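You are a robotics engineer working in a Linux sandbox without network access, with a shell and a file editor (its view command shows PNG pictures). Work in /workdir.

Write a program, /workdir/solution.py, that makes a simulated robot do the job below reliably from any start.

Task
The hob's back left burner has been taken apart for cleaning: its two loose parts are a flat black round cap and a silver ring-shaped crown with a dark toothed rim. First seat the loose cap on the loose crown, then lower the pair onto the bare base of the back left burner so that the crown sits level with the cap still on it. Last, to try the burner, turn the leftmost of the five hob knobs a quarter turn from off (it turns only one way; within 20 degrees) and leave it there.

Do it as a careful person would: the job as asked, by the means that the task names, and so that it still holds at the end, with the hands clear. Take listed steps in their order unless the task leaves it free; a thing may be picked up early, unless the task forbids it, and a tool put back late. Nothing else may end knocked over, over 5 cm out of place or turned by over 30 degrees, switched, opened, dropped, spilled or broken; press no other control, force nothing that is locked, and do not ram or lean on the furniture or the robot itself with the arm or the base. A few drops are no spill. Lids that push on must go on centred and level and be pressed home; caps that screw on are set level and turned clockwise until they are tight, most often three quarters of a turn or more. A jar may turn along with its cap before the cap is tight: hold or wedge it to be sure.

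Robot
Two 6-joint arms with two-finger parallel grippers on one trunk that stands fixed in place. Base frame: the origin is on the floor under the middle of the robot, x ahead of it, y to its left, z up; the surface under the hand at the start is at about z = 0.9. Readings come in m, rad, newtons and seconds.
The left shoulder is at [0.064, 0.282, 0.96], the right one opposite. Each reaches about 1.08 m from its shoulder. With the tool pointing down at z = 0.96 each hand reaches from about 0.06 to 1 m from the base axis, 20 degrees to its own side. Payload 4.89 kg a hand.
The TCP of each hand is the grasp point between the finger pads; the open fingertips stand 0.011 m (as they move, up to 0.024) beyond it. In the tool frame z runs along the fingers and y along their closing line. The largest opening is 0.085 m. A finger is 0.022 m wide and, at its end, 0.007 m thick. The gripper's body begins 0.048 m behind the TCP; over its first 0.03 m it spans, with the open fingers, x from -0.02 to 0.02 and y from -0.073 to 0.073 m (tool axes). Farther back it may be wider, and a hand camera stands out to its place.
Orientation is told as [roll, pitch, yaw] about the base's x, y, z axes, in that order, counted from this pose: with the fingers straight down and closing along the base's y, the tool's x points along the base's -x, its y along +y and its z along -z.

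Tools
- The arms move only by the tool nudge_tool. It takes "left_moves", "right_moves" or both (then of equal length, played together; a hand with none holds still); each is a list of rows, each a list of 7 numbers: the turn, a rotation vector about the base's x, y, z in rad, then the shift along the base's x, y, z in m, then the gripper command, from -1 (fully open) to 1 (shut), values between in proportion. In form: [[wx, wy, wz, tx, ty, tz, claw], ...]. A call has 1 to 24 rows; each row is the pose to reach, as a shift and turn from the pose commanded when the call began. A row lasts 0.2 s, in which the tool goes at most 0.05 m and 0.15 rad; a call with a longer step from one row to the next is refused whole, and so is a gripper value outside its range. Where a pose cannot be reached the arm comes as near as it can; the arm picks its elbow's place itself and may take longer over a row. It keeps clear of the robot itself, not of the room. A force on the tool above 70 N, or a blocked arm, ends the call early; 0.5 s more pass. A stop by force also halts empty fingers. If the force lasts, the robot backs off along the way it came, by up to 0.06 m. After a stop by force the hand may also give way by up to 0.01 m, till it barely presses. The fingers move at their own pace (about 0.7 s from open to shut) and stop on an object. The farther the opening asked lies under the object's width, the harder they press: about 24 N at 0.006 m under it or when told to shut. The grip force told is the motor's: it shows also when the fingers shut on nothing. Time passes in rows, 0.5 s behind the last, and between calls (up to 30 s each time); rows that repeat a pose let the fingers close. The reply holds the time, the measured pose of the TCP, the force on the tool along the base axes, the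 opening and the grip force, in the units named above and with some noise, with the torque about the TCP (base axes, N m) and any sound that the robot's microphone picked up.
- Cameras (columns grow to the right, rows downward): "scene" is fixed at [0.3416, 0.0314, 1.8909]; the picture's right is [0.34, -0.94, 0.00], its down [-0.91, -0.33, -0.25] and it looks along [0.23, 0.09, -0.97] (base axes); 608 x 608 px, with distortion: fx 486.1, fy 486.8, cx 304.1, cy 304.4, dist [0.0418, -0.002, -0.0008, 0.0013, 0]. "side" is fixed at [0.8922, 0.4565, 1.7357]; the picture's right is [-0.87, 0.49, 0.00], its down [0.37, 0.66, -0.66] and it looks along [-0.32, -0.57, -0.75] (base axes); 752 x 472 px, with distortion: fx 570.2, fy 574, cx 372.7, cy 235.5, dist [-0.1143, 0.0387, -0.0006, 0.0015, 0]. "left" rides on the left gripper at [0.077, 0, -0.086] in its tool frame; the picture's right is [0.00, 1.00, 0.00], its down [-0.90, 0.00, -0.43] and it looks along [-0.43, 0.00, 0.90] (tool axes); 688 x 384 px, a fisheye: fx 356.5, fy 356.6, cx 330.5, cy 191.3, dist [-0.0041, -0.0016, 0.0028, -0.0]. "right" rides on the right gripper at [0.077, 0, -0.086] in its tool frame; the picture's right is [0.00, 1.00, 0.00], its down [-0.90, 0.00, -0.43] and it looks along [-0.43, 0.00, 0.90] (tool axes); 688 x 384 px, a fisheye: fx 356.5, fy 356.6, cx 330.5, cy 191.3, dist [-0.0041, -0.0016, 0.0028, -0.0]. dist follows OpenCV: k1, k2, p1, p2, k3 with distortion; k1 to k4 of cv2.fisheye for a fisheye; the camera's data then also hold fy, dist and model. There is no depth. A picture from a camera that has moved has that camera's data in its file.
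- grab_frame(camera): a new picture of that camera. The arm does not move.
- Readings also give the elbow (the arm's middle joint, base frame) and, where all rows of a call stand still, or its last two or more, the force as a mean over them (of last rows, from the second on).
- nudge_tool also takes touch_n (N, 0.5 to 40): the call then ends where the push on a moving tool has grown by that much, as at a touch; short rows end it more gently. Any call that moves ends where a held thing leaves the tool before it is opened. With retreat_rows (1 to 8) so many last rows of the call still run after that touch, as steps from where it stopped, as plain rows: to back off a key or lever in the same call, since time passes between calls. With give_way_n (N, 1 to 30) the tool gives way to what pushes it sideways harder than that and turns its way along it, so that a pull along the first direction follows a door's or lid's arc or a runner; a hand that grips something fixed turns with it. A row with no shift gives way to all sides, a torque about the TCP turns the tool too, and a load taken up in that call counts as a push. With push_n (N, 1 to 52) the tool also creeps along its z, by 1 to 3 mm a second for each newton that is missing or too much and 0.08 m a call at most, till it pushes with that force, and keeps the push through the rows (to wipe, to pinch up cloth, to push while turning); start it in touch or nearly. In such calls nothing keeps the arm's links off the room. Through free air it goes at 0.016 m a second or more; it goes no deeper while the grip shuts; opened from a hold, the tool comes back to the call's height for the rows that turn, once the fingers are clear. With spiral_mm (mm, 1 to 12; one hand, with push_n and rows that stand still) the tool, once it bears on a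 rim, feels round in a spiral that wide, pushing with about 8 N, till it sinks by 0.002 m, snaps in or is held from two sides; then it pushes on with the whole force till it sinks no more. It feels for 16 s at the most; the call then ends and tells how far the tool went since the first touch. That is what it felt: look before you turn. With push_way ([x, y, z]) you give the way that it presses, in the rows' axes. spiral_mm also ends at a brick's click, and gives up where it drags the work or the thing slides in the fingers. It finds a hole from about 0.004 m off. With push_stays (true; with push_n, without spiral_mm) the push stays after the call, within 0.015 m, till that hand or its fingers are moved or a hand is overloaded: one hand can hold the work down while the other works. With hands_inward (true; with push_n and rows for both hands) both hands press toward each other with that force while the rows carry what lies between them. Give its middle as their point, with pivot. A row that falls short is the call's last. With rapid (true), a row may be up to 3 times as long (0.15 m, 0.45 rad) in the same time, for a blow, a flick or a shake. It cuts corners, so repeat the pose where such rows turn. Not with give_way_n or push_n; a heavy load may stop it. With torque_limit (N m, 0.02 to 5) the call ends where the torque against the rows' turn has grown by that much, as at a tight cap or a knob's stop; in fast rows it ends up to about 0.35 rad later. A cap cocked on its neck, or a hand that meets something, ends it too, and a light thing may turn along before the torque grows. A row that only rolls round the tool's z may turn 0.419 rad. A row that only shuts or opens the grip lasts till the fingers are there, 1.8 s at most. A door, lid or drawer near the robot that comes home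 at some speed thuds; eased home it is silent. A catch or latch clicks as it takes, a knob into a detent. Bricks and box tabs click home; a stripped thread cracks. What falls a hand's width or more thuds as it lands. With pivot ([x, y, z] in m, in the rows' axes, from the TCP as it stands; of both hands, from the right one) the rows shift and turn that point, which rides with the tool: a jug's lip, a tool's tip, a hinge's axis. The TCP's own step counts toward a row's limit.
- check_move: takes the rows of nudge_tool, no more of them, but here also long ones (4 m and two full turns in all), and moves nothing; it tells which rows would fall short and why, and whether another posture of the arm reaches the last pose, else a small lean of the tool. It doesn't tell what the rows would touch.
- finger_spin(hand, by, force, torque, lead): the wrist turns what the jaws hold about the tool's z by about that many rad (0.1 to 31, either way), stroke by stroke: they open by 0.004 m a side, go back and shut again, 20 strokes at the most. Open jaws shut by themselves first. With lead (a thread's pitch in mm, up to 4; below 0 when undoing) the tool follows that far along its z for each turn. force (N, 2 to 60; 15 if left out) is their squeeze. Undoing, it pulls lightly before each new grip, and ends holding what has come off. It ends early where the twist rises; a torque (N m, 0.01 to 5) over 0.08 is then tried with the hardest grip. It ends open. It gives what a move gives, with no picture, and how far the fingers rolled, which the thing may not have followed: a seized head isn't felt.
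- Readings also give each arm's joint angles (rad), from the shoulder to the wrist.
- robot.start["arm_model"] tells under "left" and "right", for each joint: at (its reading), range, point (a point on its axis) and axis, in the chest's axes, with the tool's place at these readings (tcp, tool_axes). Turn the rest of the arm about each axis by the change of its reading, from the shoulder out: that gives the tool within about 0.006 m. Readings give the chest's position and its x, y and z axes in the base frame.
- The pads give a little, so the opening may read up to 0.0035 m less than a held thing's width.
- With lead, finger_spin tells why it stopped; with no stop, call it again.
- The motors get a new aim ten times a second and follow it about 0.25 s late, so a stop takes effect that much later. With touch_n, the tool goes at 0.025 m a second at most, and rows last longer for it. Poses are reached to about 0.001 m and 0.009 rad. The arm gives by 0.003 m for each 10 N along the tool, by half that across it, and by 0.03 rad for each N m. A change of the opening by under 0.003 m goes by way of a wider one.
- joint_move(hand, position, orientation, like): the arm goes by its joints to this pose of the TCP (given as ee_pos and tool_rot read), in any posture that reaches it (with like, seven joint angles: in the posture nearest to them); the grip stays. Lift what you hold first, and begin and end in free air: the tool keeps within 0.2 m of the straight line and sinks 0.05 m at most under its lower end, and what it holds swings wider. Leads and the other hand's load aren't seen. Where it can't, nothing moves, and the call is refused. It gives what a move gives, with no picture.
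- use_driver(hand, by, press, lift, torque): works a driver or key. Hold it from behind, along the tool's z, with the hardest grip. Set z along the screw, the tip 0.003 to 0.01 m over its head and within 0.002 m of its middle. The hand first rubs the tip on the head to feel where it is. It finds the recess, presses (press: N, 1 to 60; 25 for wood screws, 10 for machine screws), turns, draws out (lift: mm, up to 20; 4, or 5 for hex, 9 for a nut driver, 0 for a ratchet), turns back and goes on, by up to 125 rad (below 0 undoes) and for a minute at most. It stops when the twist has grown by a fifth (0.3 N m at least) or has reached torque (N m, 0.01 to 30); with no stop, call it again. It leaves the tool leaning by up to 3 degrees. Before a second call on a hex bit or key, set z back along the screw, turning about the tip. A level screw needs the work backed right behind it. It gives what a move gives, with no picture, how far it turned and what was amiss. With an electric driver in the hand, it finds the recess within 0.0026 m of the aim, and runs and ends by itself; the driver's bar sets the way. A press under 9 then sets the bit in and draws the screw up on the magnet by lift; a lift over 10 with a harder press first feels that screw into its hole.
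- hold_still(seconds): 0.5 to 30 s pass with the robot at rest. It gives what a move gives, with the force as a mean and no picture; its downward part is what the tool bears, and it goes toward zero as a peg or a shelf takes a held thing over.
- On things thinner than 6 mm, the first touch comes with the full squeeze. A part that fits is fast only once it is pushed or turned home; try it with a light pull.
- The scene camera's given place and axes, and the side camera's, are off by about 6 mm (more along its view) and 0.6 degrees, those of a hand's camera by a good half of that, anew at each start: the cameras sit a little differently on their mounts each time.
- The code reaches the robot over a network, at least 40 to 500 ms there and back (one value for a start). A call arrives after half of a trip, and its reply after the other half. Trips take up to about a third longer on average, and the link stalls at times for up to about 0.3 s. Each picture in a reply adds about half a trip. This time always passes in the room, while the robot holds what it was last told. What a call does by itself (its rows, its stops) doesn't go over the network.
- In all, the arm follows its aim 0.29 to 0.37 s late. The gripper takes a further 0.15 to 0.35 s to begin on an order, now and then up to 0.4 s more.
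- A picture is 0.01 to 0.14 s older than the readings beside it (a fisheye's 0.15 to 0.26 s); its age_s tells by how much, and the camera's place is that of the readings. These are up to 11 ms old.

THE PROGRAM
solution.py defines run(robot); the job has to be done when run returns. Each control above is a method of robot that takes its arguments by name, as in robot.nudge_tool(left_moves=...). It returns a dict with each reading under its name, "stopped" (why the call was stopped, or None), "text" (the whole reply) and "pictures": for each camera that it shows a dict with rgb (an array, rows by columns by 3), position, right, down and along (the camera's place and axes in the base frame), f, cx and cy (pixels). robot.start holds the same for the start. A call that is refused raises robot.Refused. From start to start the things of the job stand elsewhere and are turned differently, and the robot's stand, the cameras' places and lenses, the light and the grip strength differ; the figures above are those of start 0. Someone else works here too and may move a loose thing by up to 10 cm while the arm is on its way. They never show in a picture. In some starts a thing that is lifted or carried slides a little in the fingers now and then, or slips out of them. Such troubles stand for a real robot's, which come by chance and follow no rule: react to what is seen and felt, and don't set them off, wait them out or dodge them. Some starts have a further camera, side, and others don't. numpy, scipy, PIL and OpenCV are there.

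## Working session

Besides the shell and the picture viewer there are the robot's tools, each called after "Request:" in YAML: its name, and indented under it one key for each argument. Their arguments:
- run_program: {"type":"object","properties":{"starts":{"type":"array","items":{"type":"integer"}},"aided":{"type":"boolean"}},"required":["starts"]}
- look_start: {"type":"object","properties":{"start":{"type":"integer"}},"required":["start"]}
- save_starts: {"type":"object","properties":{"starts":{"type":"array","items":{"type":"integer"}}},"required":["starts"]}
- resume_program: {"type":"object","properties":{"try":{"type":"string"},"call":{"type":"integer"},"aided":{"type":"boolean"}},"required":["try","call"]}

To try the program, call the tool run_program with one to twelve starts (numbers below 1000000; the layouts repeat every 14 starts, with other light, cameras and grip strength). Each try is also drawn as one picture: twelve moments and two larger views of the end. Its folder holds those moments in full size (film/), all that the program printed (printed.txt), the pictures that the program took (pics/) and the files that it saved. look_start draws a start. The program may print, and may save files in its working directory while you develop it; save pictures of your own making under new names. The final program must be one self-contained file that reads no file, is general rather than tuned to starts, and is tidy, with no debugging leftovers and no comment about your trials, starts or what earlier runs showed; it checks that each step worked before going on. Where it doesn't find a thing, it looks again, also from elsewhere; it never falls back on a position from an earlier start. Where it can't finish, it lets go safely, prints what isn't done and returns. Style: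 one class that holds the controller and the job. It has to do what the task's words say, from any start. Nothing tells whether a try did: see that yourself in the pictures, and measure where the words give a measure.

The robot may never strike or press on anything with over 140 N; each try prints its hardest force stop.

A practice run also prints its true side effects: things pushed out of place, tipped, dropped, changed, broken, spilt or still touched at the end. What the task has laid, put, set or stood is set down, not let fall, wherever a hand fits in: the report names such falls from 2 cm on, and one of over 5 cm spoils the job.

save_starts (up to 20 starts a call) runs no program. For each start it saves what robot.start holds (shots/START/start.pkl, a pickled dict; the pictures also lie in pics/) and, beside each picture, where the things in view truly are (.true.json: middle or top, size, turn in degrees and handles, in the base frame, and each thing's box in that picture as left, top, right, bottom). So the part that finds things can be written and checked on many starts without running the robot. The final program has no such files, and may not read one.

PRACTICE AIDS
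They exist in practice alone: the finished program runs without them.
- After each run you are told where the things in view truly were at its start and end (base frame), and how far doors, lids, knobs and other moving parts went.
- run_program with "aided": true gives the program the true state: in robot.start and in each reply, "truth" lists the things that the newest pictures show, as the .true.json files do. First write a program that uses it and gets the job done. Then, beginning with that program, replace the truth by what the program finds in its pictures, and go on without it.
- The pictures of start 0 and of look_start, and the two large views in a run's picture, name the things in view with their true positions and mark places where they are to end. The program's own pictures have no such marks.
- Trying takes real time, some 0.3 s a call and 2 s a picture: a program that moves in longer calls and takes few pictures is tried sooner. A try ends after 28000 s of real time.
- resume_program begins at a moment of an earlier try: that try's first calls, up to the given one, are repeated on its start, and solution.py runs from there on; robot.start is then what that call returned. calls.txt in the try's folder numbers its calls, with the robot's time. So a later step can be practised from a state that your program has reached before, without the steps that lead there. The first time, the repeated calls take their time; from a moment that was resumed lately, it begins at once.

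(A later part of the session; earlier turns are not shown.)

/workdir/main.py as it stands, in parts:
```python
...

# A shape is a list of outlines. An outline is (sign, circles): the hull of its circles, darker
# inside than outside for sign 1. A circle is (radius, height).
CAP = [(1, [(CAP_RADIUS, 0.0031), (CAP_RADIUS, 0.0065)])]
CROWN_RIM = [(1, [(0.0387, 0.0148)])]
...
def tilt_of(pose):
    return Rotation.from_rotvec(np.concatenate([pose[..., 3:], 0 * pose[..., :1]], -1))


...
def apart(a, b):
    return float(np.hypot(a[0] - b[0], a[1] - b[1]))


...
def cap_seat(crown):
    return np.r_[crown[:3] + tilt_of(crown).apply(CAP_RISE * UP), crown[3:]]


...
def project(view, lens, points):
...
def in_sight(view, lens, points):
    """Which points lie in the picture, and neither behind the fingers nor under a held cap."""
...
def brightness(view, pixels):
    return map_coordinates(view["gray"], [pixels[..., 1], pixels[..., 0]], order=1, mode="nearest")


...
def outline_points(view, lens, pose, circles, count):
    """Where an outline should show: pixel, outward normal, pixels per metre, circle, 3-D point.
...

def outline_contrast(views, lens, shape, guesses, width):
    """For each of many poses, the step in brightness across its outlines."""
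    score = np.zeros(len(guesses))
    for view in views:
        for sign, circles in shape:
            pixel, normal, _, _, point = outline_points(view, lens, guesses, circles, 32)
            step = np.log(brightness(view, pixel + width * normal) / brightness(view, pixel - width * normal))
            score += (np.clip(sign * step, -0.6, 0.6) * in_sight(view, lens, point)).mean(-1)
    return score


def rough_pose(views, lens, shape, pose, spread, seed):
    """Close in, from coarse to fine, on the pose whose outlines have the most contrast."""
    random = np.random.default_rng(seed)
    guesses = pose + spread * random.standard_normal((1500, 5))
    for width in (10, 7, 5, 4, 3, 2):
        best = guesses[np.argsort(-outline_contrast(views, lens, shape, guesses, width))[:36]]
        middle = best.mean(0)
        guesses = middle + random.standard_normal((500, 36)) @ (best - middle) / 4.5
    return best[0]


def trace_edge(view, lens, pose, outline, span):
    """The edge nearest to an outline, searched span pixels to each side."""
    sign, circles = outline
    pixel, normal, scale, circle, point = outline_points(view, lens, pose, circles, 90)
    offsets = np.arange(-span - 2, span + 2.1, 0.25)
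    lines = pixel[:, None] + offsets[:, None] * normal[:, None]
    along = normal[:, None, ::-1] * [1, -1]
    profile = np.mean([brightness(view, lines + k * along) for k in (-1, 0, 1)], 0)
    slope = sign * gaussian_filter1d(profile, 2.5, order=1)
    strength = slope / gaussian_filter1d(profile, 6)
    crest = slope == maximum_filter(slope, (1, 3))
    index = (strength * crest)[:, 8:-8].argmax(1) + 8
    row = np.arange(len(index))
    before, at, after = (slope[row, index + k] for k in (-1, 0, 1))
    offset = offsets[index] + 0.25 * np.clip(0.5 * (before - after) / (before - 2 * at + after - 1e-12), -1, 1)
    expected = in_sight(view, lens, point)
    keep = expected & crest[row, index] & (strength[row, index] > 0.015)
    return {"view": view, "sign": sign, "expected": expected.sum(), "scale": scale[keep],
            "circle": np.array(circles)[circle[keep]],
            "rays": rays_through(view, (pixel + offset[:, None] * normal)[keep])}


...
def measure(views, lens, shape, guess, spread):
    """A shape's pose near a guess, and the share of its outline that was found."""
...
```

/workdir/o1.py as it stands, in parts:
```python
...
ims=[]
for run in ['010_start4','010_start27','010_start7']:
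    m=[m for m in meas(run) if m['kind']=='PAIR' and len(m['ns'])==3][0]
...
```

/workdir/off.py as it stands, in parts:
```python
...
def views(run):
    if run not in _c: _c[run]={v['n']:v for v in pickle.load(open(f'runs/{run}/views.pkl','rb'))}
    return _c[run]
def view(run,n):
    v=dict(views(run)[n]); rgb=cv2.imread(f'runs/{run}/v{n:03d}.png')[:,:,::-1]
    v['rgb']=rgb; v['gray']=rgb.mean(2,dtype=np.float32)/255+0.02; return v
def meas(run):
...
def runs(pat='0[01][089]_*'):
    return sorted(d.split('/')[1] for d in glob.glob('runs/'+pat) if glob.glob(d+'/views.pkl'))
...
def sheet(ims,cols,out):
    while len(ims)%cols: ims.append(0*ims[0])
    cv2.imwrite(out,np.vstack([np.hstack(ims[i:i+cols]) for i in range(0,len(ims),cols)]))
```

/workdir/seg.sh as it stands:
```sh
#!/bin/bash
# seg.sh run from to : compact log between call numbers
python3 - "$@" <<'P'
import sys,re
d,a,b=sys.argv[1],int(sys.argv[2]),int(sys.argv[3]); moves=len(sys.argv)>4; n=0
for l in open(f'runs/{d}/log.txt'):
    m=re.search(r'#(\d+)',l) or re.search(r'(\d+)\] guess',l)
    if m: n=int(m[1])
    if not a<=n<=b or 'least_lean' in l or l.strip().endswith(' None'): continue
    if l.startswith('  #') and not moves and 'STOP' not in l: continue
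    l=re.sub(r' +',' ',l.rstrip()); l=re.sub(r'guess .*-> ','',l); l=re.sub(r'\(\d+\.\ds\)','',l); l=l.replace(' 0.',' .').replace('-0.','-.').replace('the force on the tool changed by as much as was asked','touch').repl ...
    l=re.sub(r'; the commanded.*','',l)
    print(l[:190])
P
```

```bash
cd /workdir; for r in 4 7 8; do echo == $r; grep -n "FORCE" runs/011_start$r/log.txt | head -8; done; ./seg.sh 011_start4 60 150 m | cut -c1-175
```

```text
== 4
74:   FORCE cap offset [ 2.8559 -9.5835] sank False
640:   FORCE again after the parts don't come to rest in their seats
1129:   FORCE again after the parts don't come to rest in their seats
1614:   FORCE again after the parts don't come to rest in their seats
== 7
74:   FORCE cap offset [-2.5256 19.8399] sank False
114:   FORCE cap offset [9.7499 2.2223] sank True
640:   FORCE again after the parts don't come to rest in their seats
1148:   FORCE again after the parts don't come to rest in their seats
1704:   FORCE again after the parts don't come to rest in their seats
== 8
75:   FORCE cap offset [1.4234 3.7382] sank False
143:   FORCE cap offset [-11.4638 -16.3885] sank False
183:   FORCE cap offset [ 9.9142 -1.3068] sank True
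249:   FORCE cap offset [2.1999 0.0198] sank False
627:   FORCE again after the parts don't come to rest in their seats
1161:   FORCE again after the parts don't come to rest in their seats
1679:   FORCE again after the parts don't come to rest in their seats
 #60 t88.0 goal [ .4526 .0906 .9343 -.003 -.0036 .003 ] err [ .6 -.3 . ] op .085 gf .0 F [-.4, .0, .0]
 #61 t90.0 goal [ .4527 .0905 .9743 -.003 -.0036 .003 ] err [-.4 .5 -.1] op .085 gf .1 F [-.2, -.5, .9]
> find_cap #61
 #63 t91.6 goal [ .4636 .0906 .9901 . -. .003 ] err [0.2 .4 .2] op .085 gf .1 F [0.1, .0, .6]
 #65 t94.3 goal [ .4363 .0978 .9727 . -.5 -.397 ] err [-.6 .1 -.1] op .085 gf .0 F [-.4, .8, -.8]
 #67 t96.7 goal [ .4197 .0905 .9696 . -.6 .003 ] err [-.5 -.8 -.3] op .085 gf .2 F [-.6, .0, -.3]
 MEAS CAP v[64, 66, 68] .4538 .0906 .9163 t(0.4 -.3) share .49  cap .454 .090 .9160 tilt 0 yaw -90.0 | crown .450 .100 .8998 tilt 0 yaw -90.0
 MEAS PAIR v[64, 66, 68] .4539 .0908 .9029 t(0.0 -.6) share .46  cap .454 .090 .9160 tilt 0 yaw -90.0 | crown .450 .100 .8998 tilt 0 yaw -90.0
 #70 t104.6 goal [ .4536 .0906 1.0601 . -. .003 ] err [-.7 .6 .4] op .085 gf .0 F [-.4, .2, .3]
 PEAKS cap v71 .40(0.464,0.087) .9
 PEAKS cap v71 .54(0.450,0.097) .915
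 PEAKS cap v71 .79(0.446,0.095) .93
 #73 t106.7 goal [ .4556 .0946 .9901 . -. .003 ] err [-.2 1.3 -1.8] op .085 gf .1 F [-.1, -.3, .7]
 #75 t109.4 goal [ .4283 .1018 .9727 . -.5 -.397 ] err [ .2 .2 -.5] op .085 gf .1 F [0.8, -.5, .1]
 #77 t111.7 goal [ .4117 .0945 .9696 . -.6 .003 ] err [ .3 -.1 .4] op .085 gf .0 F [1.2, 1.1, -.4]
 MEAS CAP v[74, 76, 78] .4483 .0998 .9159 t(-6.2 -4.1) share .26  cap .454 .090 .9160 tilt 0 yaw -90.0 | crown .450 .100 .8998 tilt 0 yaw -90.0
 #80 t117.5 goal [ .4 . 1.2001 . -. .003 ] err [-2.1 -.4 -3.5] op .085 gf .0 F [0.9, -.3, -.4]
 PEAKS cap v81 .36(0.454,0.106) .9
 PEAKS cap v81 .62(0.700,0.018) .39(0.450,0.098) .30(0.448,0.078) .915
 PEAKS cap v81 .51(0.444,0.090) .51(0.682,0.018) .93
 #83 t120.8 goal [ .454 .09 .9901 . -. .003 ] err [0. .8 .6] op .085 gf .0 F [0.6, -.4, .2]
 #85 t123.5 goal [ .4267 .0973 .9727 . -.5 -.397 ] err [-.5 -.6 -.1] op .085 gf .1 F [-.2, -.5, .4]
 #87 t125.8 goal [ .4101 .0899 .9696 . -.6 .003 ] err [ .6 -.6 -.2] op .085 gf .0 F [-.1, .5, -.1]
 MEAS CAP v[84, 86, 88] .4482 .0991 .9160 t(-7.0 -4.3) share .34  cap .454 .090 .9160 tilt 0 yaw -90.0 | crown .450 .100 .8998 tilt 0 yaw -90.0
 #90 t131.6 goal [ .4 .15 1.1401 . -. .003 ] err [ 1.9 -.3 1.2] op .085 gf .0 F [-.5, -.3, -.1]
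 PEAKS cap v91 .42(0.454,0.100) .9
 PEAKS cap v91 .49(0.448,0.100) .915
 PEAKS cap v91 .71(0.444,0.100) .93
 #93 t134.5 goal [ .454 .1 .9901 . -. .003 ] err [ . -1. 2.4] op .085 gf .0 F [0.2, .7, -1.8]
 #95 t137.2 goal [ .4267 .1073 .9727 . -.5 -.397 ] err [0.3 .1 1.1] op .085 gf .1 F [-.4, -.8, -.4]
 #97 t139.5 goal [ .4101 .0999 .9696 . -.6 .003 ] err [ .1 -.5 -.4] op .085 gf .1 F [0.3, .3, .5]
 MEAS CAP v[94, 96, 98] .4484 .0999 .9162 t(-7.7 -3.9) share .29  cap .454 .090 .9160 tilt 0 yaw -90.0 | crown .450 .100 .8998 tilt 0 yaw -90.0
 #100 t144.0 goal [ .4101 .0998 1.0101 . -.6 .003 ] err [-1. .8 -.9] op .085 gf .1 F [0.5, .2, -.1]
 #101 t146.8 goal [ .42 -.12 1.1201 . -. .003 ] err [0.9 .4 .3] op .085 gf .0 F [0.5, -.1, .8]
 PEAKS cap v102 .30(0.452,0.110) .30(0.570,-.032) .9
 PEAKS cap v102 .32(0.448,0.072) .915
 PEAKS cap v102 .50(0.444,0.076) .93
 #104 t149.8 goal [ .454 .076 .9901 . -. .003 ] err [ 1.1 -.2 -.7] op .085 gf .0 F [-.5, -.6, -.2]
 #106 t152.5 goal [ .4267 .0833 .9727 . -.5 -.397 ] err [ .5 -.6 .1] op .085 gf .1 F [-.5, -.1, .3]
 #108 t154.8 goal [ .4101 .0759 .9696 . -.6 .003 ] err [ .9 -.4 .8] op .085 gf .0 F [-.5, -.4, -.4]
 MEAS CAP v[105, 107, 109] .4484 .0986 .9159 t(-7.6 -4.7) share .33  cap .454 .090 .9160 tilt 0 yaw -90.0 | crown .450 .100 .8998 tilt 0 yaw -90.0
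 #111 t159.2 goal [ .4103 .0758 1.0101 . -.6 .003 ] err [0. .4 .6] op .085 gf .0 F [0.1, -.3, -.3]
 #112 t161.7 goal [ .6157 .0561 1.0801 . -. .003 ] err [-1.2 -1.1 -.8] op .085 gf .1 F [-.9, -.1, -.2]
 PEAKS cap v113 .63(0.710,0.012) .9
 PEAKS cap v113 .62(0.700,0.016) .915
 PEAKS cap v113 .33(0.688,0.022) .93
 #115 t163.3 goal [ .6157 .0461 1.0101 . -.2 .003 ] err [ .1 -.6 1.1] op .085 gf .1 F [0.4, .4, -.4]
 #116 t165.9 goal [ .8157 .0567 1.0801 . -. .003 ] err [-.7 -1.4 -.9] op .085 gf .1 F [0.7, -.3, -.2]
 PEAKS cap v117 .53(0.912,0.025) .9
 PEAKS cap v117 .51(0.902,0.027) .915
 PEAKS cap v117 .45(0.890,0.027) .93
 #120 t168.7 goal [ .8881 .0246 .9815 . -.5 .003 ] err [-.8 .7 -.3] op .085 gf .0 F [-.4, -.2, -.1]
 #122 t171.0 goal [ .8944 .032 .9727 . -.5 -.397 ] err [ . . -.3] op .085 gf .0 F [0.2, .2, .4]
 #124 t173.3 goal [ .8778 .0246 .9696 . -.6 .003 ] err [-.3 -.4 -.4] op .085 gf .0 F [0.0, -.3, .6]
 MEAS CAP v[121, 123, 125] .9068 .0281 .9103 t(-1.3 4.1) share .60  cap .454 .090 .9160 tilt 0 yaw -90.0 | crown .450 .100 .8998 tilt 0 yaw -90.0
 MEAS PAIR v[121, 123, 125] .9073 .0290 .8962 t(-3.4 4.6) share .49  cap .454 .090 .9160 tilt 0 yaw -90.0 | crown .450 .100 .8998 tilt 0 yaw -90.0
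< find_cap ('CAP', array([ .9068, .0281, .9103, -.0224, .0724]))
> seat_cap #125
> pick_up #128
 #129 t181.4 goal [ .9108 .0294 .9652 -.0244 -.4274 .0139] err [-1.6 -1.3 -.5] op .085 gf .1 F [1.0, -.9, .3]
 #130 t183.8 goal [ .9083 .0286 .9303 -.0244 -.4274 .0139] err [ .2 -.1 -.3] op .085 gf .1 F [0.8, -.1, -.1]
 #131 t185.9 goal [ .9083 .0286 .9302 -.0244 -.4274 .0139] err [-1.2 -.7 4.9] op .0712 gf 17.5 F [-3.0, -1.5, 7.3]
 MEAS CAP v[132] .9074 .0280 .9103 t(-1.3 4.1) share .71  cap .454 .090 .9160 tilt 0 yaw -90.0 | crown .450 .100 .8998 tilt 0 yaw -90.0
 MEAS CAP v[132] .9126 .0268 .9068 t(-.0 1.5) share .82  cap .454 .090 .9160 tilt 0 yaw -90.0 | crown .450 .100 .8998 tilt 0 yaw -90.0
 #133 t191.0 goal [ .9081 .0284 .9312 -.0244 -.4274 .0139] err [-1.2 -.4 5.7] op .0851 gf .1 F [-.2, .3, -.7]
 #134 t192.7 goal [ .9108 .0294 .9652 -.0244 -.4274 .0139] err [ 1.4 .2 -1.9] op .0851 gf .0 F [-.1, .1, -.4]
 #135 t194.3 goal [ .9108 .0294 .9652 -.048 -.4375 -.2894] err [ .9 .1 -1.5] op .0851 gf .0 F [-.2, .8, -.2]
 #136 t196.7 goal [ .9083 .0286 .9303 -.048 -.4375 -.2894] err [ .6 .4 -.8] op .0851 gf .1 F [0.7, -.8, -.5]
 #137 t198.8 goal [ .9084 .0287 .9301 -.048 -.4375 -.2894] err [-.5 1.3 6. ] op .0675 gf 4.4 F [-5.2, 3.5, 9.1]
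 MEAS CAP v[138] .9069 .0278 .9103 t(-1.3 4.1) share .70  cap .454 .090 .9160 tilt 0 yaw -90.0 | crown .450 .100 .8998 tilt 0 yaw -90.0
 MEAS CAP v[138] .9123 .0238 .9065 t(0.3 1.4) share .90  cap .454 .090 .9160 tilt 0 yaw -90.0 | crown .450 .100 .8998 tilt 0 yaw -90.0
 #139 t203.2 goal [ .9083 .0289 .9313 -.048 -.4375 -.2894] err [-.3 1.7 5.1] op .085 gf .0 F [0.2, -.1, -.9]
 #140 t204.9 goal [ .9108 .0294 .9652 -.048 -.4375 -.2894] err [ .6 .9 -3.6] op .085 gf .0 F [-.1, .1, -.3]
 #141 t207.1 goal [ .9108 .0294 .9652 .0014 -.4242 .3166] err [-.2 -.3 -2.7] op .085 gf .0 F [-.9, .7, -.1]
 #142 t209.4 goal [ .9083 .0286 .9303 .0014 -.4242 .3166] err [ .3 -.6 -2.2] op .085 gf .1 F [0.2, -.2, .0]
 #143 t211.6 goal [ .9083 .0285 .9298 .0014 -.4242 .3166] err [-1. -1.3 5.7] op .0689 gf 9.7 F [-4.9, -1.2, 10.8]
 MEAS CAP v[144] .9069 .0281 .9103 t(-1.3 4.1) share .68  cap .454 .090 .9160 tilt 0 yaw -90.0 | crown .450 .100 .8998 tilt 0 yaw -90.0
 MEAS CAP v[144] .9118 .0296 .9066 t(-.5 1.4) share .81  cap .454 .090 .9160 tilt 0 yaw -90.0 | crown .450 .100 .8998 tilt 0 yaw -90.0
 #145 t216.5 goal [ .9081 .0282 .931 .0014 -.4242 .3166] err [-.7 -1. 4.6] op .0852 gf .0 F [-.7, .4, -.2]
 #146 t218.2 goal [ .9108 .0294 .9652 .0014 -.4242 .3166] err [ 1. . -4.7] op .0852 gf .0 F [-.2, 1.0, .2]
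< pick_up False
> find_cap #146
 #149 t220.3 goal [ .8833 .0281 .9815 . -.5 .003 ] err [-.1 .1 -3.2] op .0852 gf .1 F [-.5, -.3, -.5]
```

```bash
cd /workdir && cat > o2.py <<'E'
from off import *
ims=[]
def truth_pose(v,n,h):
    t=v['truth'].get(n); return None if not t else np.r_[t['centre'][0],t['centre'][1],t['centre'][2]-h,0,0]
for run,first in [('011_start4',64),('011_start8',None),('011_start7',None)]:
    ms=[m for m in meas(run) if m['kind']=='CAP' and len(m['ns'])==3]
    for m in ms[:7]:
        v=view(run,m['ns'][0]); t=v['truth'].get('medium burner cap'); print(run,m['ns'],m['pose'],m['share'],t and (t['centre'],t['tilt']))
print(view('011_start4',64)['truth']['medium burner cap'])
E
python3 o2.py
```

```text
011_start4 [39, 41, 43] [ 0.4089 -0.0944  0.9006 -0.      0.    ] 0.87 ([0.409, -0.095, 0.904], 0)
011_start4 [64, 66, 68] [ 0.4538  0.0906  0.9163  0.007  -0.0052] 0.49 ([0.454, 0.09, 0.92], 0)
011_start4 [74, 76, 78] [ 0.4483  0.0998  0.9159 -0.1082 -0.0716] 0.26 ([0.454, 0.09, 0.92], 0)
011_start4 [84, 86, 88] [ 0.4482  0.0991  0.916  -0.1222 -0.075 ] 0.34 ([0.454, 0.09, 0.92], 0)
011_start4 [94, 96, 98] [ 0.4484  0.0999  0.9162 -0.1344 -0.0681] 0.29 ([0.454, 0.09, 0.92], 0)
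011_start4 [105, 107, 109] [ 0.4484  0.0986  0.9159 -0.1326 -0.082 ] 0.33 ([0.454, 0.09, 0.92], 0)
011_start4 [121, 123, 125] [ 0.9068  0.0281  0.9103 -0.0227  0.0716] 0.6 ([0.454, 0.09, 0.92], 0)
011_start8 [40, 42, 44] [0.4126 0.0008 0.9004 0.     0.    ] 0.89 ([0.412, 0.001, 0.904], 0)
011_start8 [65, 67, 69] [ 0.4509  0.1527  0.9145  0.0541 -0.1047] 0.52 ([0.451, 0.153, 0.919], 3)
011_start8 [82, 84, 86] [ 0.4303  0.2315  0.9005 -0.0035 -0.    ] 0.84 ([0.43, 0.232, 0.904], 0)
011_start8 [107, 109, 111] [ 0.4394  0.134   0.9166 -0.     -0.    ] 0.53 ([0.438, 0.134, 0.92], 0)
011_start8 [130, 132, 134] [ 0.4598  0.1483  0.9162 -0.014  -0.075 ] 0.57 ([0.459, 0.149, 0.92], 4)
011_start8 [145, 147, 149] [ 0.4597  0.1481  0.9165 -0.0157 -0.0716] 0.54 ([0.459, 0.148, 0.92], 4)
011_start8 [172, 174, 176] [0.4438 0.1508 0.9153 0.0175 0.0332] 0.44 ([0.443, 0.151, 0.92], 4)
011_start7 [39, 41, 43] [ 0.4789 -0.0562  0.9003 -0.0017 -0.0017] 0.78 ([0.479, -0.057, 0.904], 0)
011_start7 [64, 66, 68] [ 0.4478  0.1204  0.9165 -0.0052 -0.0017] 0.54 ([0.448, 0.12, 0.92], 0)
011_start7 [87, 89, 91] [ 0.4558  0.1026  0.9157  0.0192 -0.1012] 0.52 ([0.456, 0.102, 0.92], 4)
011_start7 [102, 104, 106] [ 0.4487  0.1011  0.9167  0.0716 -0.1396] 0.4 ([0.456, 0.103, 0.92], 4)
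011_start7 [112, 114, 116] [ 0.4484  0.1012  0.9171  0.0716 -0.1326] 0.39 ([0.456, 0.103, 0.92], 4)
011_start7 [122, 124, 126] [ 0.4485  0.1011  0.9169  0.0716 -0.1344] 0.41 ([0.456, 0.103, 0.92], 4)
011_start7 [132, 134, 136] [ 0.4503  0.1034  0.916   0.0262 -0.1518] 0.27 ([0.456, 0.103, 0.92], 4)
{'name': 'medium burner cap', 'centre': [0.454, 0.09, 0.92], 'size': [0.076, 0.076, 0.008], 'yaw': -90.0, 'tilt': 0, 'foot_top_z': [0.916, 0.924]}
```

```bash
cd /workdir && cat > o2.py <<'E'
from off import *
def crop(v,c,half=75):
    p=M.project(v,v['lens'],np.array(c)); x0,y0=p-half; z=420/(2*half)
    img=(255*(v['rgb']/255.)**0.55).astype(np.uint8)[:,:,::-1]
    return cv2.warpAffine(img,np.array([[z,0,-x0*z],[0,z,-y0*z]],float),(420,420),flags=cv2.INTER_CUBIC)
if __name__=='__main__':
  ims=[]
  for run,ns,c in [('011_start4',[64,66,68],[.452,.095,.916]),('011_start8',[172,174,176],[.447,.15,.916]),('011_start7',[87,89,91],[.453,.1,.916])]:
    for n in ns: ims.append(crop(view(run,n),c))
  sheet(ims,3,'my/o2.png')
E
python3 o2.py
```

```text
(no output)
```

View /workdir/my/o2.png

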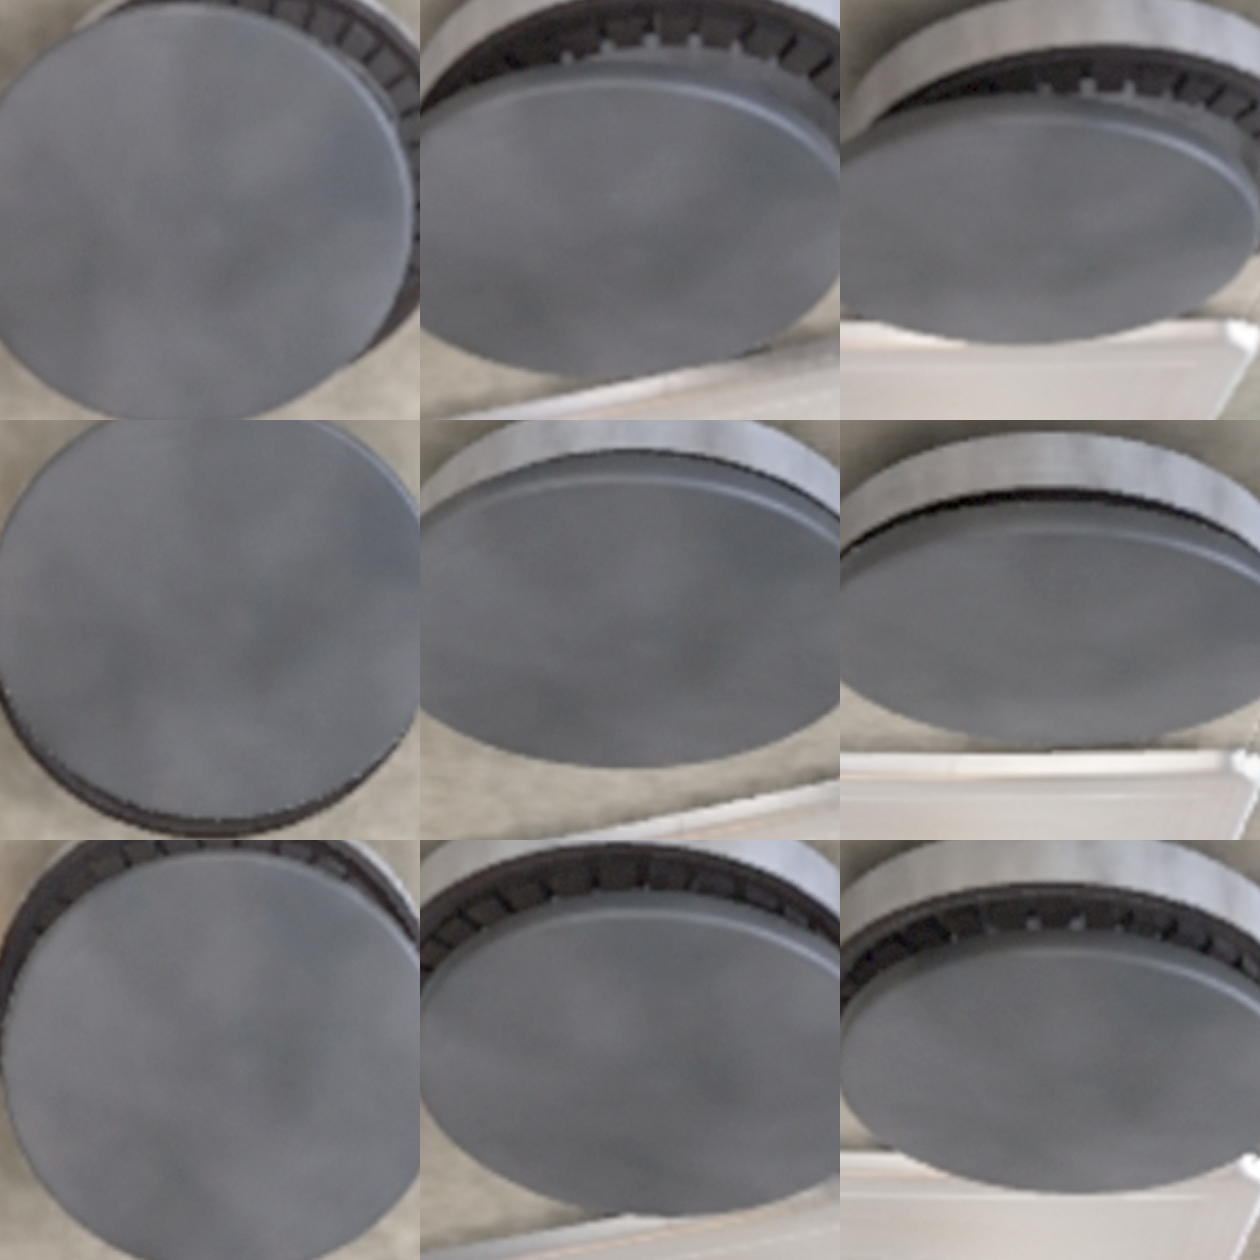

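```bash
cd /workdir && cp main.py my/main_v1.py && python3 - <<'E'
s=open('main.py').read()
s=s.replace('''# A shape is a list of outlines. An outline is (sign, circles): the hull of its circles, darker
# inside than outside for sign 1. A circle is (radius, height).
CAP = [(1, [''','''# A shape is a list of outlines. An outline is (sign, circles): the hull of its circles, darker
# inside than outside for sign 1, lighter for -1, of one even shade for 0. A circle is (radius, height).
CAP = [(0, [''')
old=s[s.index('def outline_contrast'):s.index('def rough_pose')]
new='''def inner_shade(view, outline):
    """The usual brightness halfway between an outline and its middle."""
    return np.median(brightness(view, (outline + outline.mean(-2, keepdims=True)) / 2), -1, keepdims=True)


def outline_contrast(views, lens, shape, guesses, width):
    """For each of many poses, the step in brightness across its outlines."""
    score = np.zeros(len(guesses))
    for view in views:
        for sign, circles in shape:
            pixel, normal, _, _, point = outline_points(view, lens, guesses, circles, 32)
            sides = np.array([brightness(view, pixel + way * width * normal) for way in (1, -1)])
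            if sign:
                step = np.clip(sign * np.log(sides[0] / sides[1]), -0.6, 0.6)
            else:
                step = np.subtract(*np.minimum(abs(np.log(sides / inner_shade(view, pixel))), 0.6))
            score += (step * in_sight(view, lens, point)).mean(-1)
    return score


'''
s=s.replace(old,new)
old=s[s.index('    slope = sign * gaussian_filter1d(profile, 2.5'):s.index('    crest = slope ==')]
new='''    slope = gaussian_filter1d(profile, 2.5, order=1)
    if not sign:
        unlike = np.log(gaussian_filter1d(profile, 2.5) / inner_shade(view, pixel))
        slope *= np.sign(unlike) * np.exp(-np.maximum(abs(np.roll(unlike, 8, 1)) - 0.2, 0) / 0.15)
    else:
        slope *= sign
    strength = slope / gaussian_filter1d(profile, 6)
'''
s=s.replace(old,new)
open('main.py','w').write(s)
E
cat > o3.py <<'E'
from off import *
import sys,time
from multiprocessing import Pool
def sets():
    out=[]
    for run in runs('0[01][0189]_*'):
        seen={}
        for m in meas(run):
            if m['kind']=='CAP' and len(m['ns'])==3:
                V=views(run); t=None
                for n in m['ns']: t=V[n]['truth'].get('medium burner cap') or t
                true=t is not None and M.apart(t['centre'],m['guess'])<0.04
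                key=(tuple(t['centre']),t['tilt']) if true else tuple(np.round(m['guess'][:2],1))
                seen[key]=seen.get(key,0)+1
                if seen[key]<=3: out.append((m,t if true else None))
    return out
def job(a):
    m,t=a; vs=[view(m['run'],n) for n in m['ns']]; lens=vs[0]['lens']; t0=time.process_time()
    pose,share=M.measure(vs,lens,M.CAP,m['guess'],M.FREE)
    pair,ps=M.measure(vs,lens,M.PAIR,np.r_[pose[:3]-M.tilt_of(pose).apply(M.CAP_RISE*M.UP),pose[3:]],M.FREE) if pose[2]>0.906 else (None,0)
    s=f"{m['run'][:3]}_{m['run'][9:]:3} {m['ns'][0]:4} old {m['share']:.2f} new {share:.2f} z{(pose[2]-vs[0]['worktop'])*1e3:5.1f} tilt{np.degrees(np.hypot(*pose[3:])):4.1f} "
    if t: s+=f"true z{(t['centre'][2]-.904)*1e3:3.0f} t{t['tilt']:2} dxy {(pose[0]-t['centre'][0])*1e3:4.1f} {(pose[1]-t['centre'][1])*1e3:4.1f}"
    else: s+=f"FALSE {pose[:2]}"
    if pair is not None:
        d=M.cap_seat(pair)-pose; s+=f" pair {ps:.2f} d {d[0]*1e3:4.1f} {d[1]*1e3:4.1f} {d[2]*1e3:4.1f} t{np.degrees(np.hypot(*d[3:])):.1f}"
    return s+f" {time.process_time()-t0:.0f}s"
if __name__=='__main__':
    with Pool() as p:
        for s in sorted(p.map(job,sets()),key=lambda s:s[s.find('true z'):][:13] if 'true' in s else 'z'): print(s)
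E
nproc; OMP_NUM_THREADS=1 timeout 550 python3 o3.py
```

```text
2
008_0     35 old 0.86 new 0.63 z -0.7 tilt 1.5 true z  0 t 0 dxy -0.2 -0.8 3s
009_1     39 old 0.89 new 0.63 z  0.4 tilt 2.0 true z  0 t 0 dxy  1.4  0.1 3s
009_11    40 old 0.90 new 0.68 z  0.3 tilt 1.7 true z  0 t 0 dxy  1.2 -0.8 3s
009_2     40 old 0.77 new 0.63 z  0.6 tilt 1.9 true z  0 t 0 dxy  1.2  0.3 3s
009_3     39 old 0.93 new 0.74 z  0.6 tilt 2.4 true z  0 t 0 dxy  0.3 -0.2 2s
009_3     55 old 0.88 new 0.70 z -0.2 tilt 0.8 true z  0 t 0 dxy -0.2  0.0 3s
009_5     41 old 0.88 new 0.66 z -0.3 tilt 1.2 true z  0 t 0 dxy  0.1  0.4 2s
009_9     39 old 0.88 new 0.68 z -0.1 tilt 1.1 true z  0 t 0 dxy -0.3 -0.7 3s
009_9     56 old 0.71 new 0.60 z -1.0 tilt 3.1 true z  0 t 0 dxy -0.5 -0.9 3s
010_12    40 old 0.79 new 0.71 z  0.5 tilt 2.3 true z  0 t 0 dxy  1.9 -0.3 2s
010_24    39 old 0.90 new 0.72 z  0.6 tilt 2.2 true z  0 t 0 dxy  1.1 -0.6 3s
010_27    39 old 0.81 new 0.69 z -0.1 tilt 0.7 true z  0 t 0 dxy  0.2 -0.7 2s
010_4     39 old 0.88 new 0.76 z -0.2 tilt 1.1 true z  0 t 0 dxy  0.1  0.4 2s
010_6     40 old 0.84 new 0.68 z -0.3 tilt 1.1 true z  0 t 0 dxy -0.6 -0.4 3s
010_7     39 old 0.70 new 0.56 z -0.8 tilt 3.7 true z  0 t 0 dxy  0.1  0.4 2s
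010_8     40 old 0.89 new 0.72 z -0.2 tilt 0.8 true z  0 t 0 dxy  0.5 -0.5 2s
011_4     39 old 0.87 new 0.77 z -0.1 tilt 0.9 true z  0 t 0 dxy  0.0  0.3 3s
011_6     57 old 0.83 new 0.64 z -0.4 tilt 1.3 true z  0 t 0 dxy -0.6 -0.6 3s
011_7     39 old 0.78 new 0.57 z -0.9 tilt 4.1 true z  0 t 0 dxy  0.1  0.2 3s
011_8     40 old 0.89 new 0.71 z -0.2 tilt 0.7 true z  0 t 0 dxy  0.6 -0.3 3s
011_8     82 old 0.84 new 0.68 z -0.3 tilt 1.0 true z  0 t 0 dxy  0.4 -0.6 3s
008_0     61 old 0.58 new 0.57 z 13.2 tilt 0.5 true z 13 t 0 dxy -0.4 -1.0 pair 0.91 d -0.8  0.2  0.0 t1.2 3s
009_1     77 old 0.73 new 0.64 z 13.3 tilt 0.2 true z 13 t 0 dxy  0.3 -0.1 pair 0.86 d  0.3  0.1 -0.1 t0.3 2s
009_11    63 old 0.59 new 0.74 z 13.5 tilt 0.2 true z 13 t 0 dxy  0.2 -0.1 pair 0.87 d -0.2 -0.1  0.1 t0.3 3s
009_2     63 old 0.72 new 0.71 z 13.6 tilt 0.0 true z 13 t 0 dxy -0.2  0.7 pair 0.90 d  0.1 -0.2 -0.0 t0.5 3s
009_3     78 old 0.77 new 0.69 z 13.3 tilt 0.2 true z 13 t 0 dxy -0.3 -0.3 pair 0.90 d  0.3  0.1 -0.1 t0.5 3s
009_3     92 old 0.60 new 0.74 z 13.2 tilt 0.1 true z 13 t 0 dxy -0.2  0.0 pair 0.83 d -0.7  0.8  0.2 t0.9 5s
009_3    106 old 0.60 new 0.76 z 13.2 tilt 0.3 true z 13 t 0 dxy -0.4 -0.2 pair 0.90 d -0.8  0.2  0.1 t0.5 3s
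009_5     64 old 0.56 new 0.69 z 13.2 tilt 0.2 true z 13 t 0 dxy -0.0  0.9 pair 0.88 d -0.7  0.4  0.2 t0.5 3s
009_9     77 old 0.64 new 0.64 z 13.5 tilt 0.2 true z 13 t 0 dxy -1.0 -0.4 pair 0.89 d -1.0  0.3  0.3 t0.7 2s
010_12    63 old 0.59 new 0.69 z 12.9 tilt 3.2 true z 13 t 0 dxy  0.4  0.5 pair 0.88 d  0.5 -0.7  0.8 t3.1 2s
010_24    62 old 0.76 new 0.71 z 13.3 tilt 0.2 true z 13 t 0 dxy  0.3 -0.9 pair 0.88 d  0.8 -0.5 -0.3 t0.8 3s
010_27    62 old 0.68 new 0.71 z 13.3 tilt 0.2 true z 13 t 0 dxy  0.7 -0.2 pair 0.89 d  0.4 -0.3 -0.1 t0.5 3s
010_4     62 old 0.46 new 0.62 z 13.1 tilt 0.2 true z 13 t 0 dxy  0.1  0.3 pair 0.86 d -0.1 -0.2  0.2 t0.6 2s
010_6     63 old 0.71 new 0.70 z 13.4 tilt 0.2 true z 13 t 0 dxy -0.3 -0.1 pair 0.88 d  0.2 -0.1  0.1 t0.5 2s
010_7     62 old 0.57 new 0.73 z 13.7 tilt 0.3 true z 13 t 0 dxy  0.2  0.5 pair 0.90 d -0.2 -0.5 -0.1 t0.8 3s
010_8     63 old 0.69 new 0.70 z 13.3 tilt 0.0 true z 13 t 0 dxy  0.6 -0.1 pair 0.87 d  0.0 -0.1  0.0 t0.3 2s
011_6    182 old 0.58 new 0.78 z 13.4 tilt 0.3 true z 13 t 0 dxy -1.1 -0.3 pair 0.98 d -0.6  0.1  0.2 t0.6 2s
011_8     65 old 0.52 new 0.68 z 15.1 tilt 3.3 true z 15 t 3 dxy  0.6 -0.5 pair 0.43 d -0.2 -0.8 -0.8 t1.9 5s
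011_6     82 old 0.56 new 0.70 z 15.8 tilt 3.7 true z 15 t 4 dxy -0.8 -0.4 pair 0.44 d -0.1  1.7 -0.5 t2.2 5s
011_4     64 old 0.49 new 0.57 z 17.8 tilt 3.3 true z 16 t 0 dxy -0.5  1.1 pair 0.38 d  0.8  0.5 -0.5 t1.9 5s
011_4     74 old 0.26 new 0.57 z 18.0 tilt 3.1 true z 16 t 0 dxy -0.9  1.3 pair 0.44 d  0.8  0.3 -0.5 t0.9 6s
011_4     84 old 0.34 new 0.63 z 18.0 tilt 3.2 true z 16 t 0 dxy -0.8  1.4 pair 0.41 d  0.8  0.3 -0.5 t1.4 5s
011_6    107 old 0.47 new 0.59 z 17.9 tilt 2.5 true z 16 t 0 dxy -1.2 -1.1 pair 0.42 d  0.8 -1.0  1.5 t3.0 4s
011_6    117 old 0.37 new 0.54 z 17.4 tilt 1.9 true z 16 t 0 dxy -1.1 -0.6 pair 0.43 d  0.9 -0.4 -0.3 t0.2 4s
011_6    127 old 0.68 new 0.54 z 18.0 tilt 3.2 true z 16 t 0 dxy -0.9 -0.9 pair 0.43 d  1.0 -0.1 -1.2 t1.7 4s
011_6    142 old 0.64 new 0.72 z 16.3 tilt 0.6 true z 16 t 0 dxy -0.9 -0.6 pair 0.44 d  0.9 -0.8  1.1 t2.2 4s
011_6    157 old 0.64 new 0.68 z 16.3 tilt 0.5 true z 16 t 0 dxy -0.7 -0.1 pair 0.41 d  0.9 -0.9  1.1 t2.1 4s
011_7     64 old 0.54 new 0.72 z 16.4 tilt 0.4 true z 16 t 0 dxy -0.2  0.4 pair 0.46 d  0.6 -0.8  0.7 t2.3 5s
011_8    107 old 0.53 new 0.60 z 16.3 tilt 0.7 true z 16 t 0 dxy  1.3 -0.1 pair 0.53 d  1.1  0.8  0.8 t2.4 5s
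011_7     87 old 0.52 new 0.71 z 16.2 tilt 4.3 true z 16 t 4 dxy  0.2  0.4 pair 0.53 d -0.6 -0.1 -0.6 t2.3 5s
011_7    102 old 0.40 new 0.64 z 15.8 tilt 4.5 true z 16 t 4 dxy  0.2  0.2 pair 0.48 d -0.6  0.1 -0.4 t1.6 4s
011_7    112 old 0.39 new 0.60 z 18.3 tilt 1.9 true z 16 t 4 dxy -0.5 -0.6 pair 0.58 d -0.1  0.4 -1.8 t3.7 5s
011_7    122 old 0.41 new 0.58 z 17.6 tilt 1.6 true z 16 t 4 dxy -0.5  0.0 pair 0.53 d  0.1 -0.3 -2.1 t4.6 5s
011_8    130 old 0.57 new 0.63 z 17.7 tilt 2.3 true z 16 t 4 dxy  0.3 -0.2 pair 0.57 d  0.3 -0.4 -1.8 t3.5 4s
011_8    145 old 0.54 new 0.49 z 17.9 tilt 2.7 true z 16 t 4 dxy -0.0  0.6 pair 0.57 d  0.4 -0.2 -2.0 t3.9 5s
011_8    172 old 0.44 new 0.78 z 15.9 tilt 3.9 true z 16 t 4 dxy  0.5  0.1 pair 0.43 d  3.2 -0.8 -1.6 t0.6 4s
011_8    182 old 0.44 new 0.67 z 15.8 tilt 3.8 true z 16 t 4 dxy  1.0 -0.0 pair 0.52 d  4.6 -1.0 -1.8 t2.0 4s
011_8    193 old 0.46 new 0.67 z 15.9 tilt 3.9 true z 16 t 4 dxy  0.7 -0.2 pair 0.53 d  4.0 -0.5 -1.7 t1.2 5s
009_1    100 old 0.80 new 0.84 z 30.8 tilt 0.0 true z 31 t 0 dxy  0.5  0.6 pair 0.97 d  0.4  0.2 -0.1 t0.4 3s
009_11    86 old 0.87 new 0.81 z 30.9 tilt 0.2 true z 31 t 0 dxy  0.4 -0.5 pair 0.99 d -0.0 -0.2  0.0 t0.4 2s
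009_2     86 old 0.82 new 0.81 z 31.2 tilt 0.1 true z 31 t 0 dxy -0.3  0.3 pair 1.00 d  0.3 -0.3 -0.1 t0.4 3s
009_3    129 old 0.76 new 0.74 z 30.9 tilt 0.3 true z 31 t 0 dxy -0.2  0.2 pair 0.97 d -0.9  0.4  0.3 t0.4 3s
009_5     87 old 0.80 new 0.79 z 30.9 tilt 0.1 true z 31 t 0 dxy -0.0  0.3 pair 0.98 d -0.5  0.1  0.1 t0.4 3s
009_9    100 old 0.76 new 0.69 z 31.0 tilt 0.0 true z 31 t 0 dxy -0.9 -0.0 pair 0.96 d -0.9  0.4  0.2 t0.7 2s
010_12    86 old 0.82 new 0.80 z 31.0 tilt 0.2 true z 31 t 0 dxy  0.2 -0.4 pair 0.97 d -0.2 -0.3  0.2 t0.4 2s
010_24    85 old 0.86 new 0.77 z 30.9 tilt 0.2 true z 31 t 0 dxy  0.4 -0.8 pair 0.94 d  0.9 -0.5 -0.2 t0.7 2s
010_27    85 old 0.83 new 0.81 z 30.7 tilt 0.1 true z 31 t 0 dxy  0.9 -0.7 pair 0.98 d  0.6 -0.5 -0.1 t0.5 2s
010_4     85 old 0.72 new 0.74 z 30.8 tilt 0.1 true z 31 t 0 dxy  0.5  0.9 pair 0.94 d  0.2 -0.5  0.0 t0.8 2s
010_6     86 old 0.86 new 0.78 z 30.8 tilt 0.0 true z 31 t 0 dxy -1.1 -0.4 pair 1.00 d  0.6 -0.3 -0.1 t0.3 2s
010_7     85 old 0.82 new 0.78 z 31.0 tilt 0.1 true z 31 t 0 dxy -0.5  1.2 pair 1.00 d -0.4 -0.1  0.1 t0.1 2s
010_8     86 old 0.82 new 0.81 z 30.9 tilt 0.1 true z 31 t 0 dxy  0.7 -0.6 pair 0.99 d  0.2 -0.2 -0.0 t0.2 3s
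011_6    205 old 0.77 new 0.71 z 31.0 tilt 0.2 true z 31 t 0 dxy -0.9 -0.2 pair 1.00 d -0.4 -0.1  0.0 t0.5 2s
008_0     88 old 0.62 new 0.62 z 30.2 tilt 3.2 FALSE [0.902  0.0245] pair 0.91 d  1.5  0.2  0.4 t2.5 3s
009_1     54 old 0.52 new 0.02 z 31.7 tilt19.1 FALSE [ 0.4452 -0.0943] pair 0.21 d 48.8 -16.6 13.7 t28.7 5s
011_4    121 old 0.60 new 0.36 z  5.6 tilt 7.3 FALSE [0.9096 0.026 ] 2s
011_4    150 old 0.64 new 0.38 z  6.0 tilt 7.2 FALSE [0.9094 0.0257] pair 0.62 d  0.2 -1.1  3.2 t1.7 4s
011_4    180 old 0.62 new 0.40 z  5.6 tilt 7.0 FALSE [0.9098 0.0259] 2s
011_4    638 old 0.11 new 0.08 z 18.5 tilt26.9 FALSE [0.8251 0.0352] pair 0.32 d 73.2 -12.9 -5.7 t27.8 5s
011_7    159 old 0.61 new 0.40 z  6.5 tilt 6.7 FALSE [0.9093 0.0258] pair 0.54 d  1.5 -0.8  2.3 t1.5 5s
011_7    188 old 0.62 new 0.41 z  6.4 tilt 6.3 FALSE [0.9095 0.0257] pair 0.60 d  1.2 -0.9  2.4 t1.2 5s
011_7    218 old 0.60 new 0.41 z  6.4 tilt 6.6 FALSE [0.9091 0.0258] pair 0.57 d  1.0 -0.9  2.6 t1.3 5s
011_8    230 old 0.54 new 0.39 z  6.2 tilt 7.0 FALSE [0.9096 0.0746] pair 0.54 d  1.2 -0.9  2.6 t1.6 5s
011_8    254 old 0.56 new 0.40 z  8.2 tilt 7.2 FALSE [0.9067 0.0735] pair 0.51 d  1.6  5.0  2.3 t6.3 5s
011_8    278 old 0.14 new 0.06 z 29.3 tilt29.3 FALSE [0.8215 0.0729] pair 0.31 d 78.2  1.5 -19.2 t30.6 5s
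011_8    289 old 0.51 new 0.40 z  6.0 tilt 7.2 FALSE [0.9095 0.0746] pair 0.53 d  2.0 -0.8  2.2 t2.1 5s
```

```bash
cd /workdir && cat > o4.py <<'E'
from off import *
import my.main_v1 as O
def prof(v,pose):
    pixel,normal,scale,circle,point=M.outline_points(v,v['lens'],pose,M.CAP[0][1],90)
    offs=np.arange(-12,12.1,0.25); lines=pixel[:,None]+offs[:,None]*normal[:,None]
    p=np.log(M.brightness(v,lines)/M.inner_shade(v,pixel))
    im=cv2.applyColorMap(np.clip(128+p*100,0,255).astype(np.uint8),cv2.COLORMAP_TURBO)
    im[:,48]=255
    return cv2.resize(im,(140,180),interpolation=cv2.INTER_NEAREST)
ims=[]
L=[('010_start7',39),('010_start4',39),('009_start9',56),('010_start12',40),('009_start2',40),('009_start1',39),('010_start4',62),('010_start12',63),('010_start7',62),('011_start4',64),('011_start7',64),('011_start8',107),('010_start6',86),('009_start9',100),('009_start3',129)]
for run,n0 in L:
    m=[m for m in meas(run) if m['kind']=='CAP' and m['ns'][0]==n0][0]
    pose=m['pose'].copy(); pose[3:]=0
    for n in m['ns']: ims.append(prof(view(run,n),pose))
bar=cv2.applyColorMap(np.clip(128+np.linspace(-1.28,1.27,140)*100,0,255).astype(np.uint8)[None].repeat(180,0),cv2.COLORMAP_TURBO)
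for k in (-1,-.5,0,.5,1): cv2.putText(bar,str(k),(int(70+k*55)-12,30+int(k*20)+40),0,0.4,(255,255,255))
sheet(ims+[bar],9,'my/o4.png')
E
python3 o4.py
```

```text
(no output)
```

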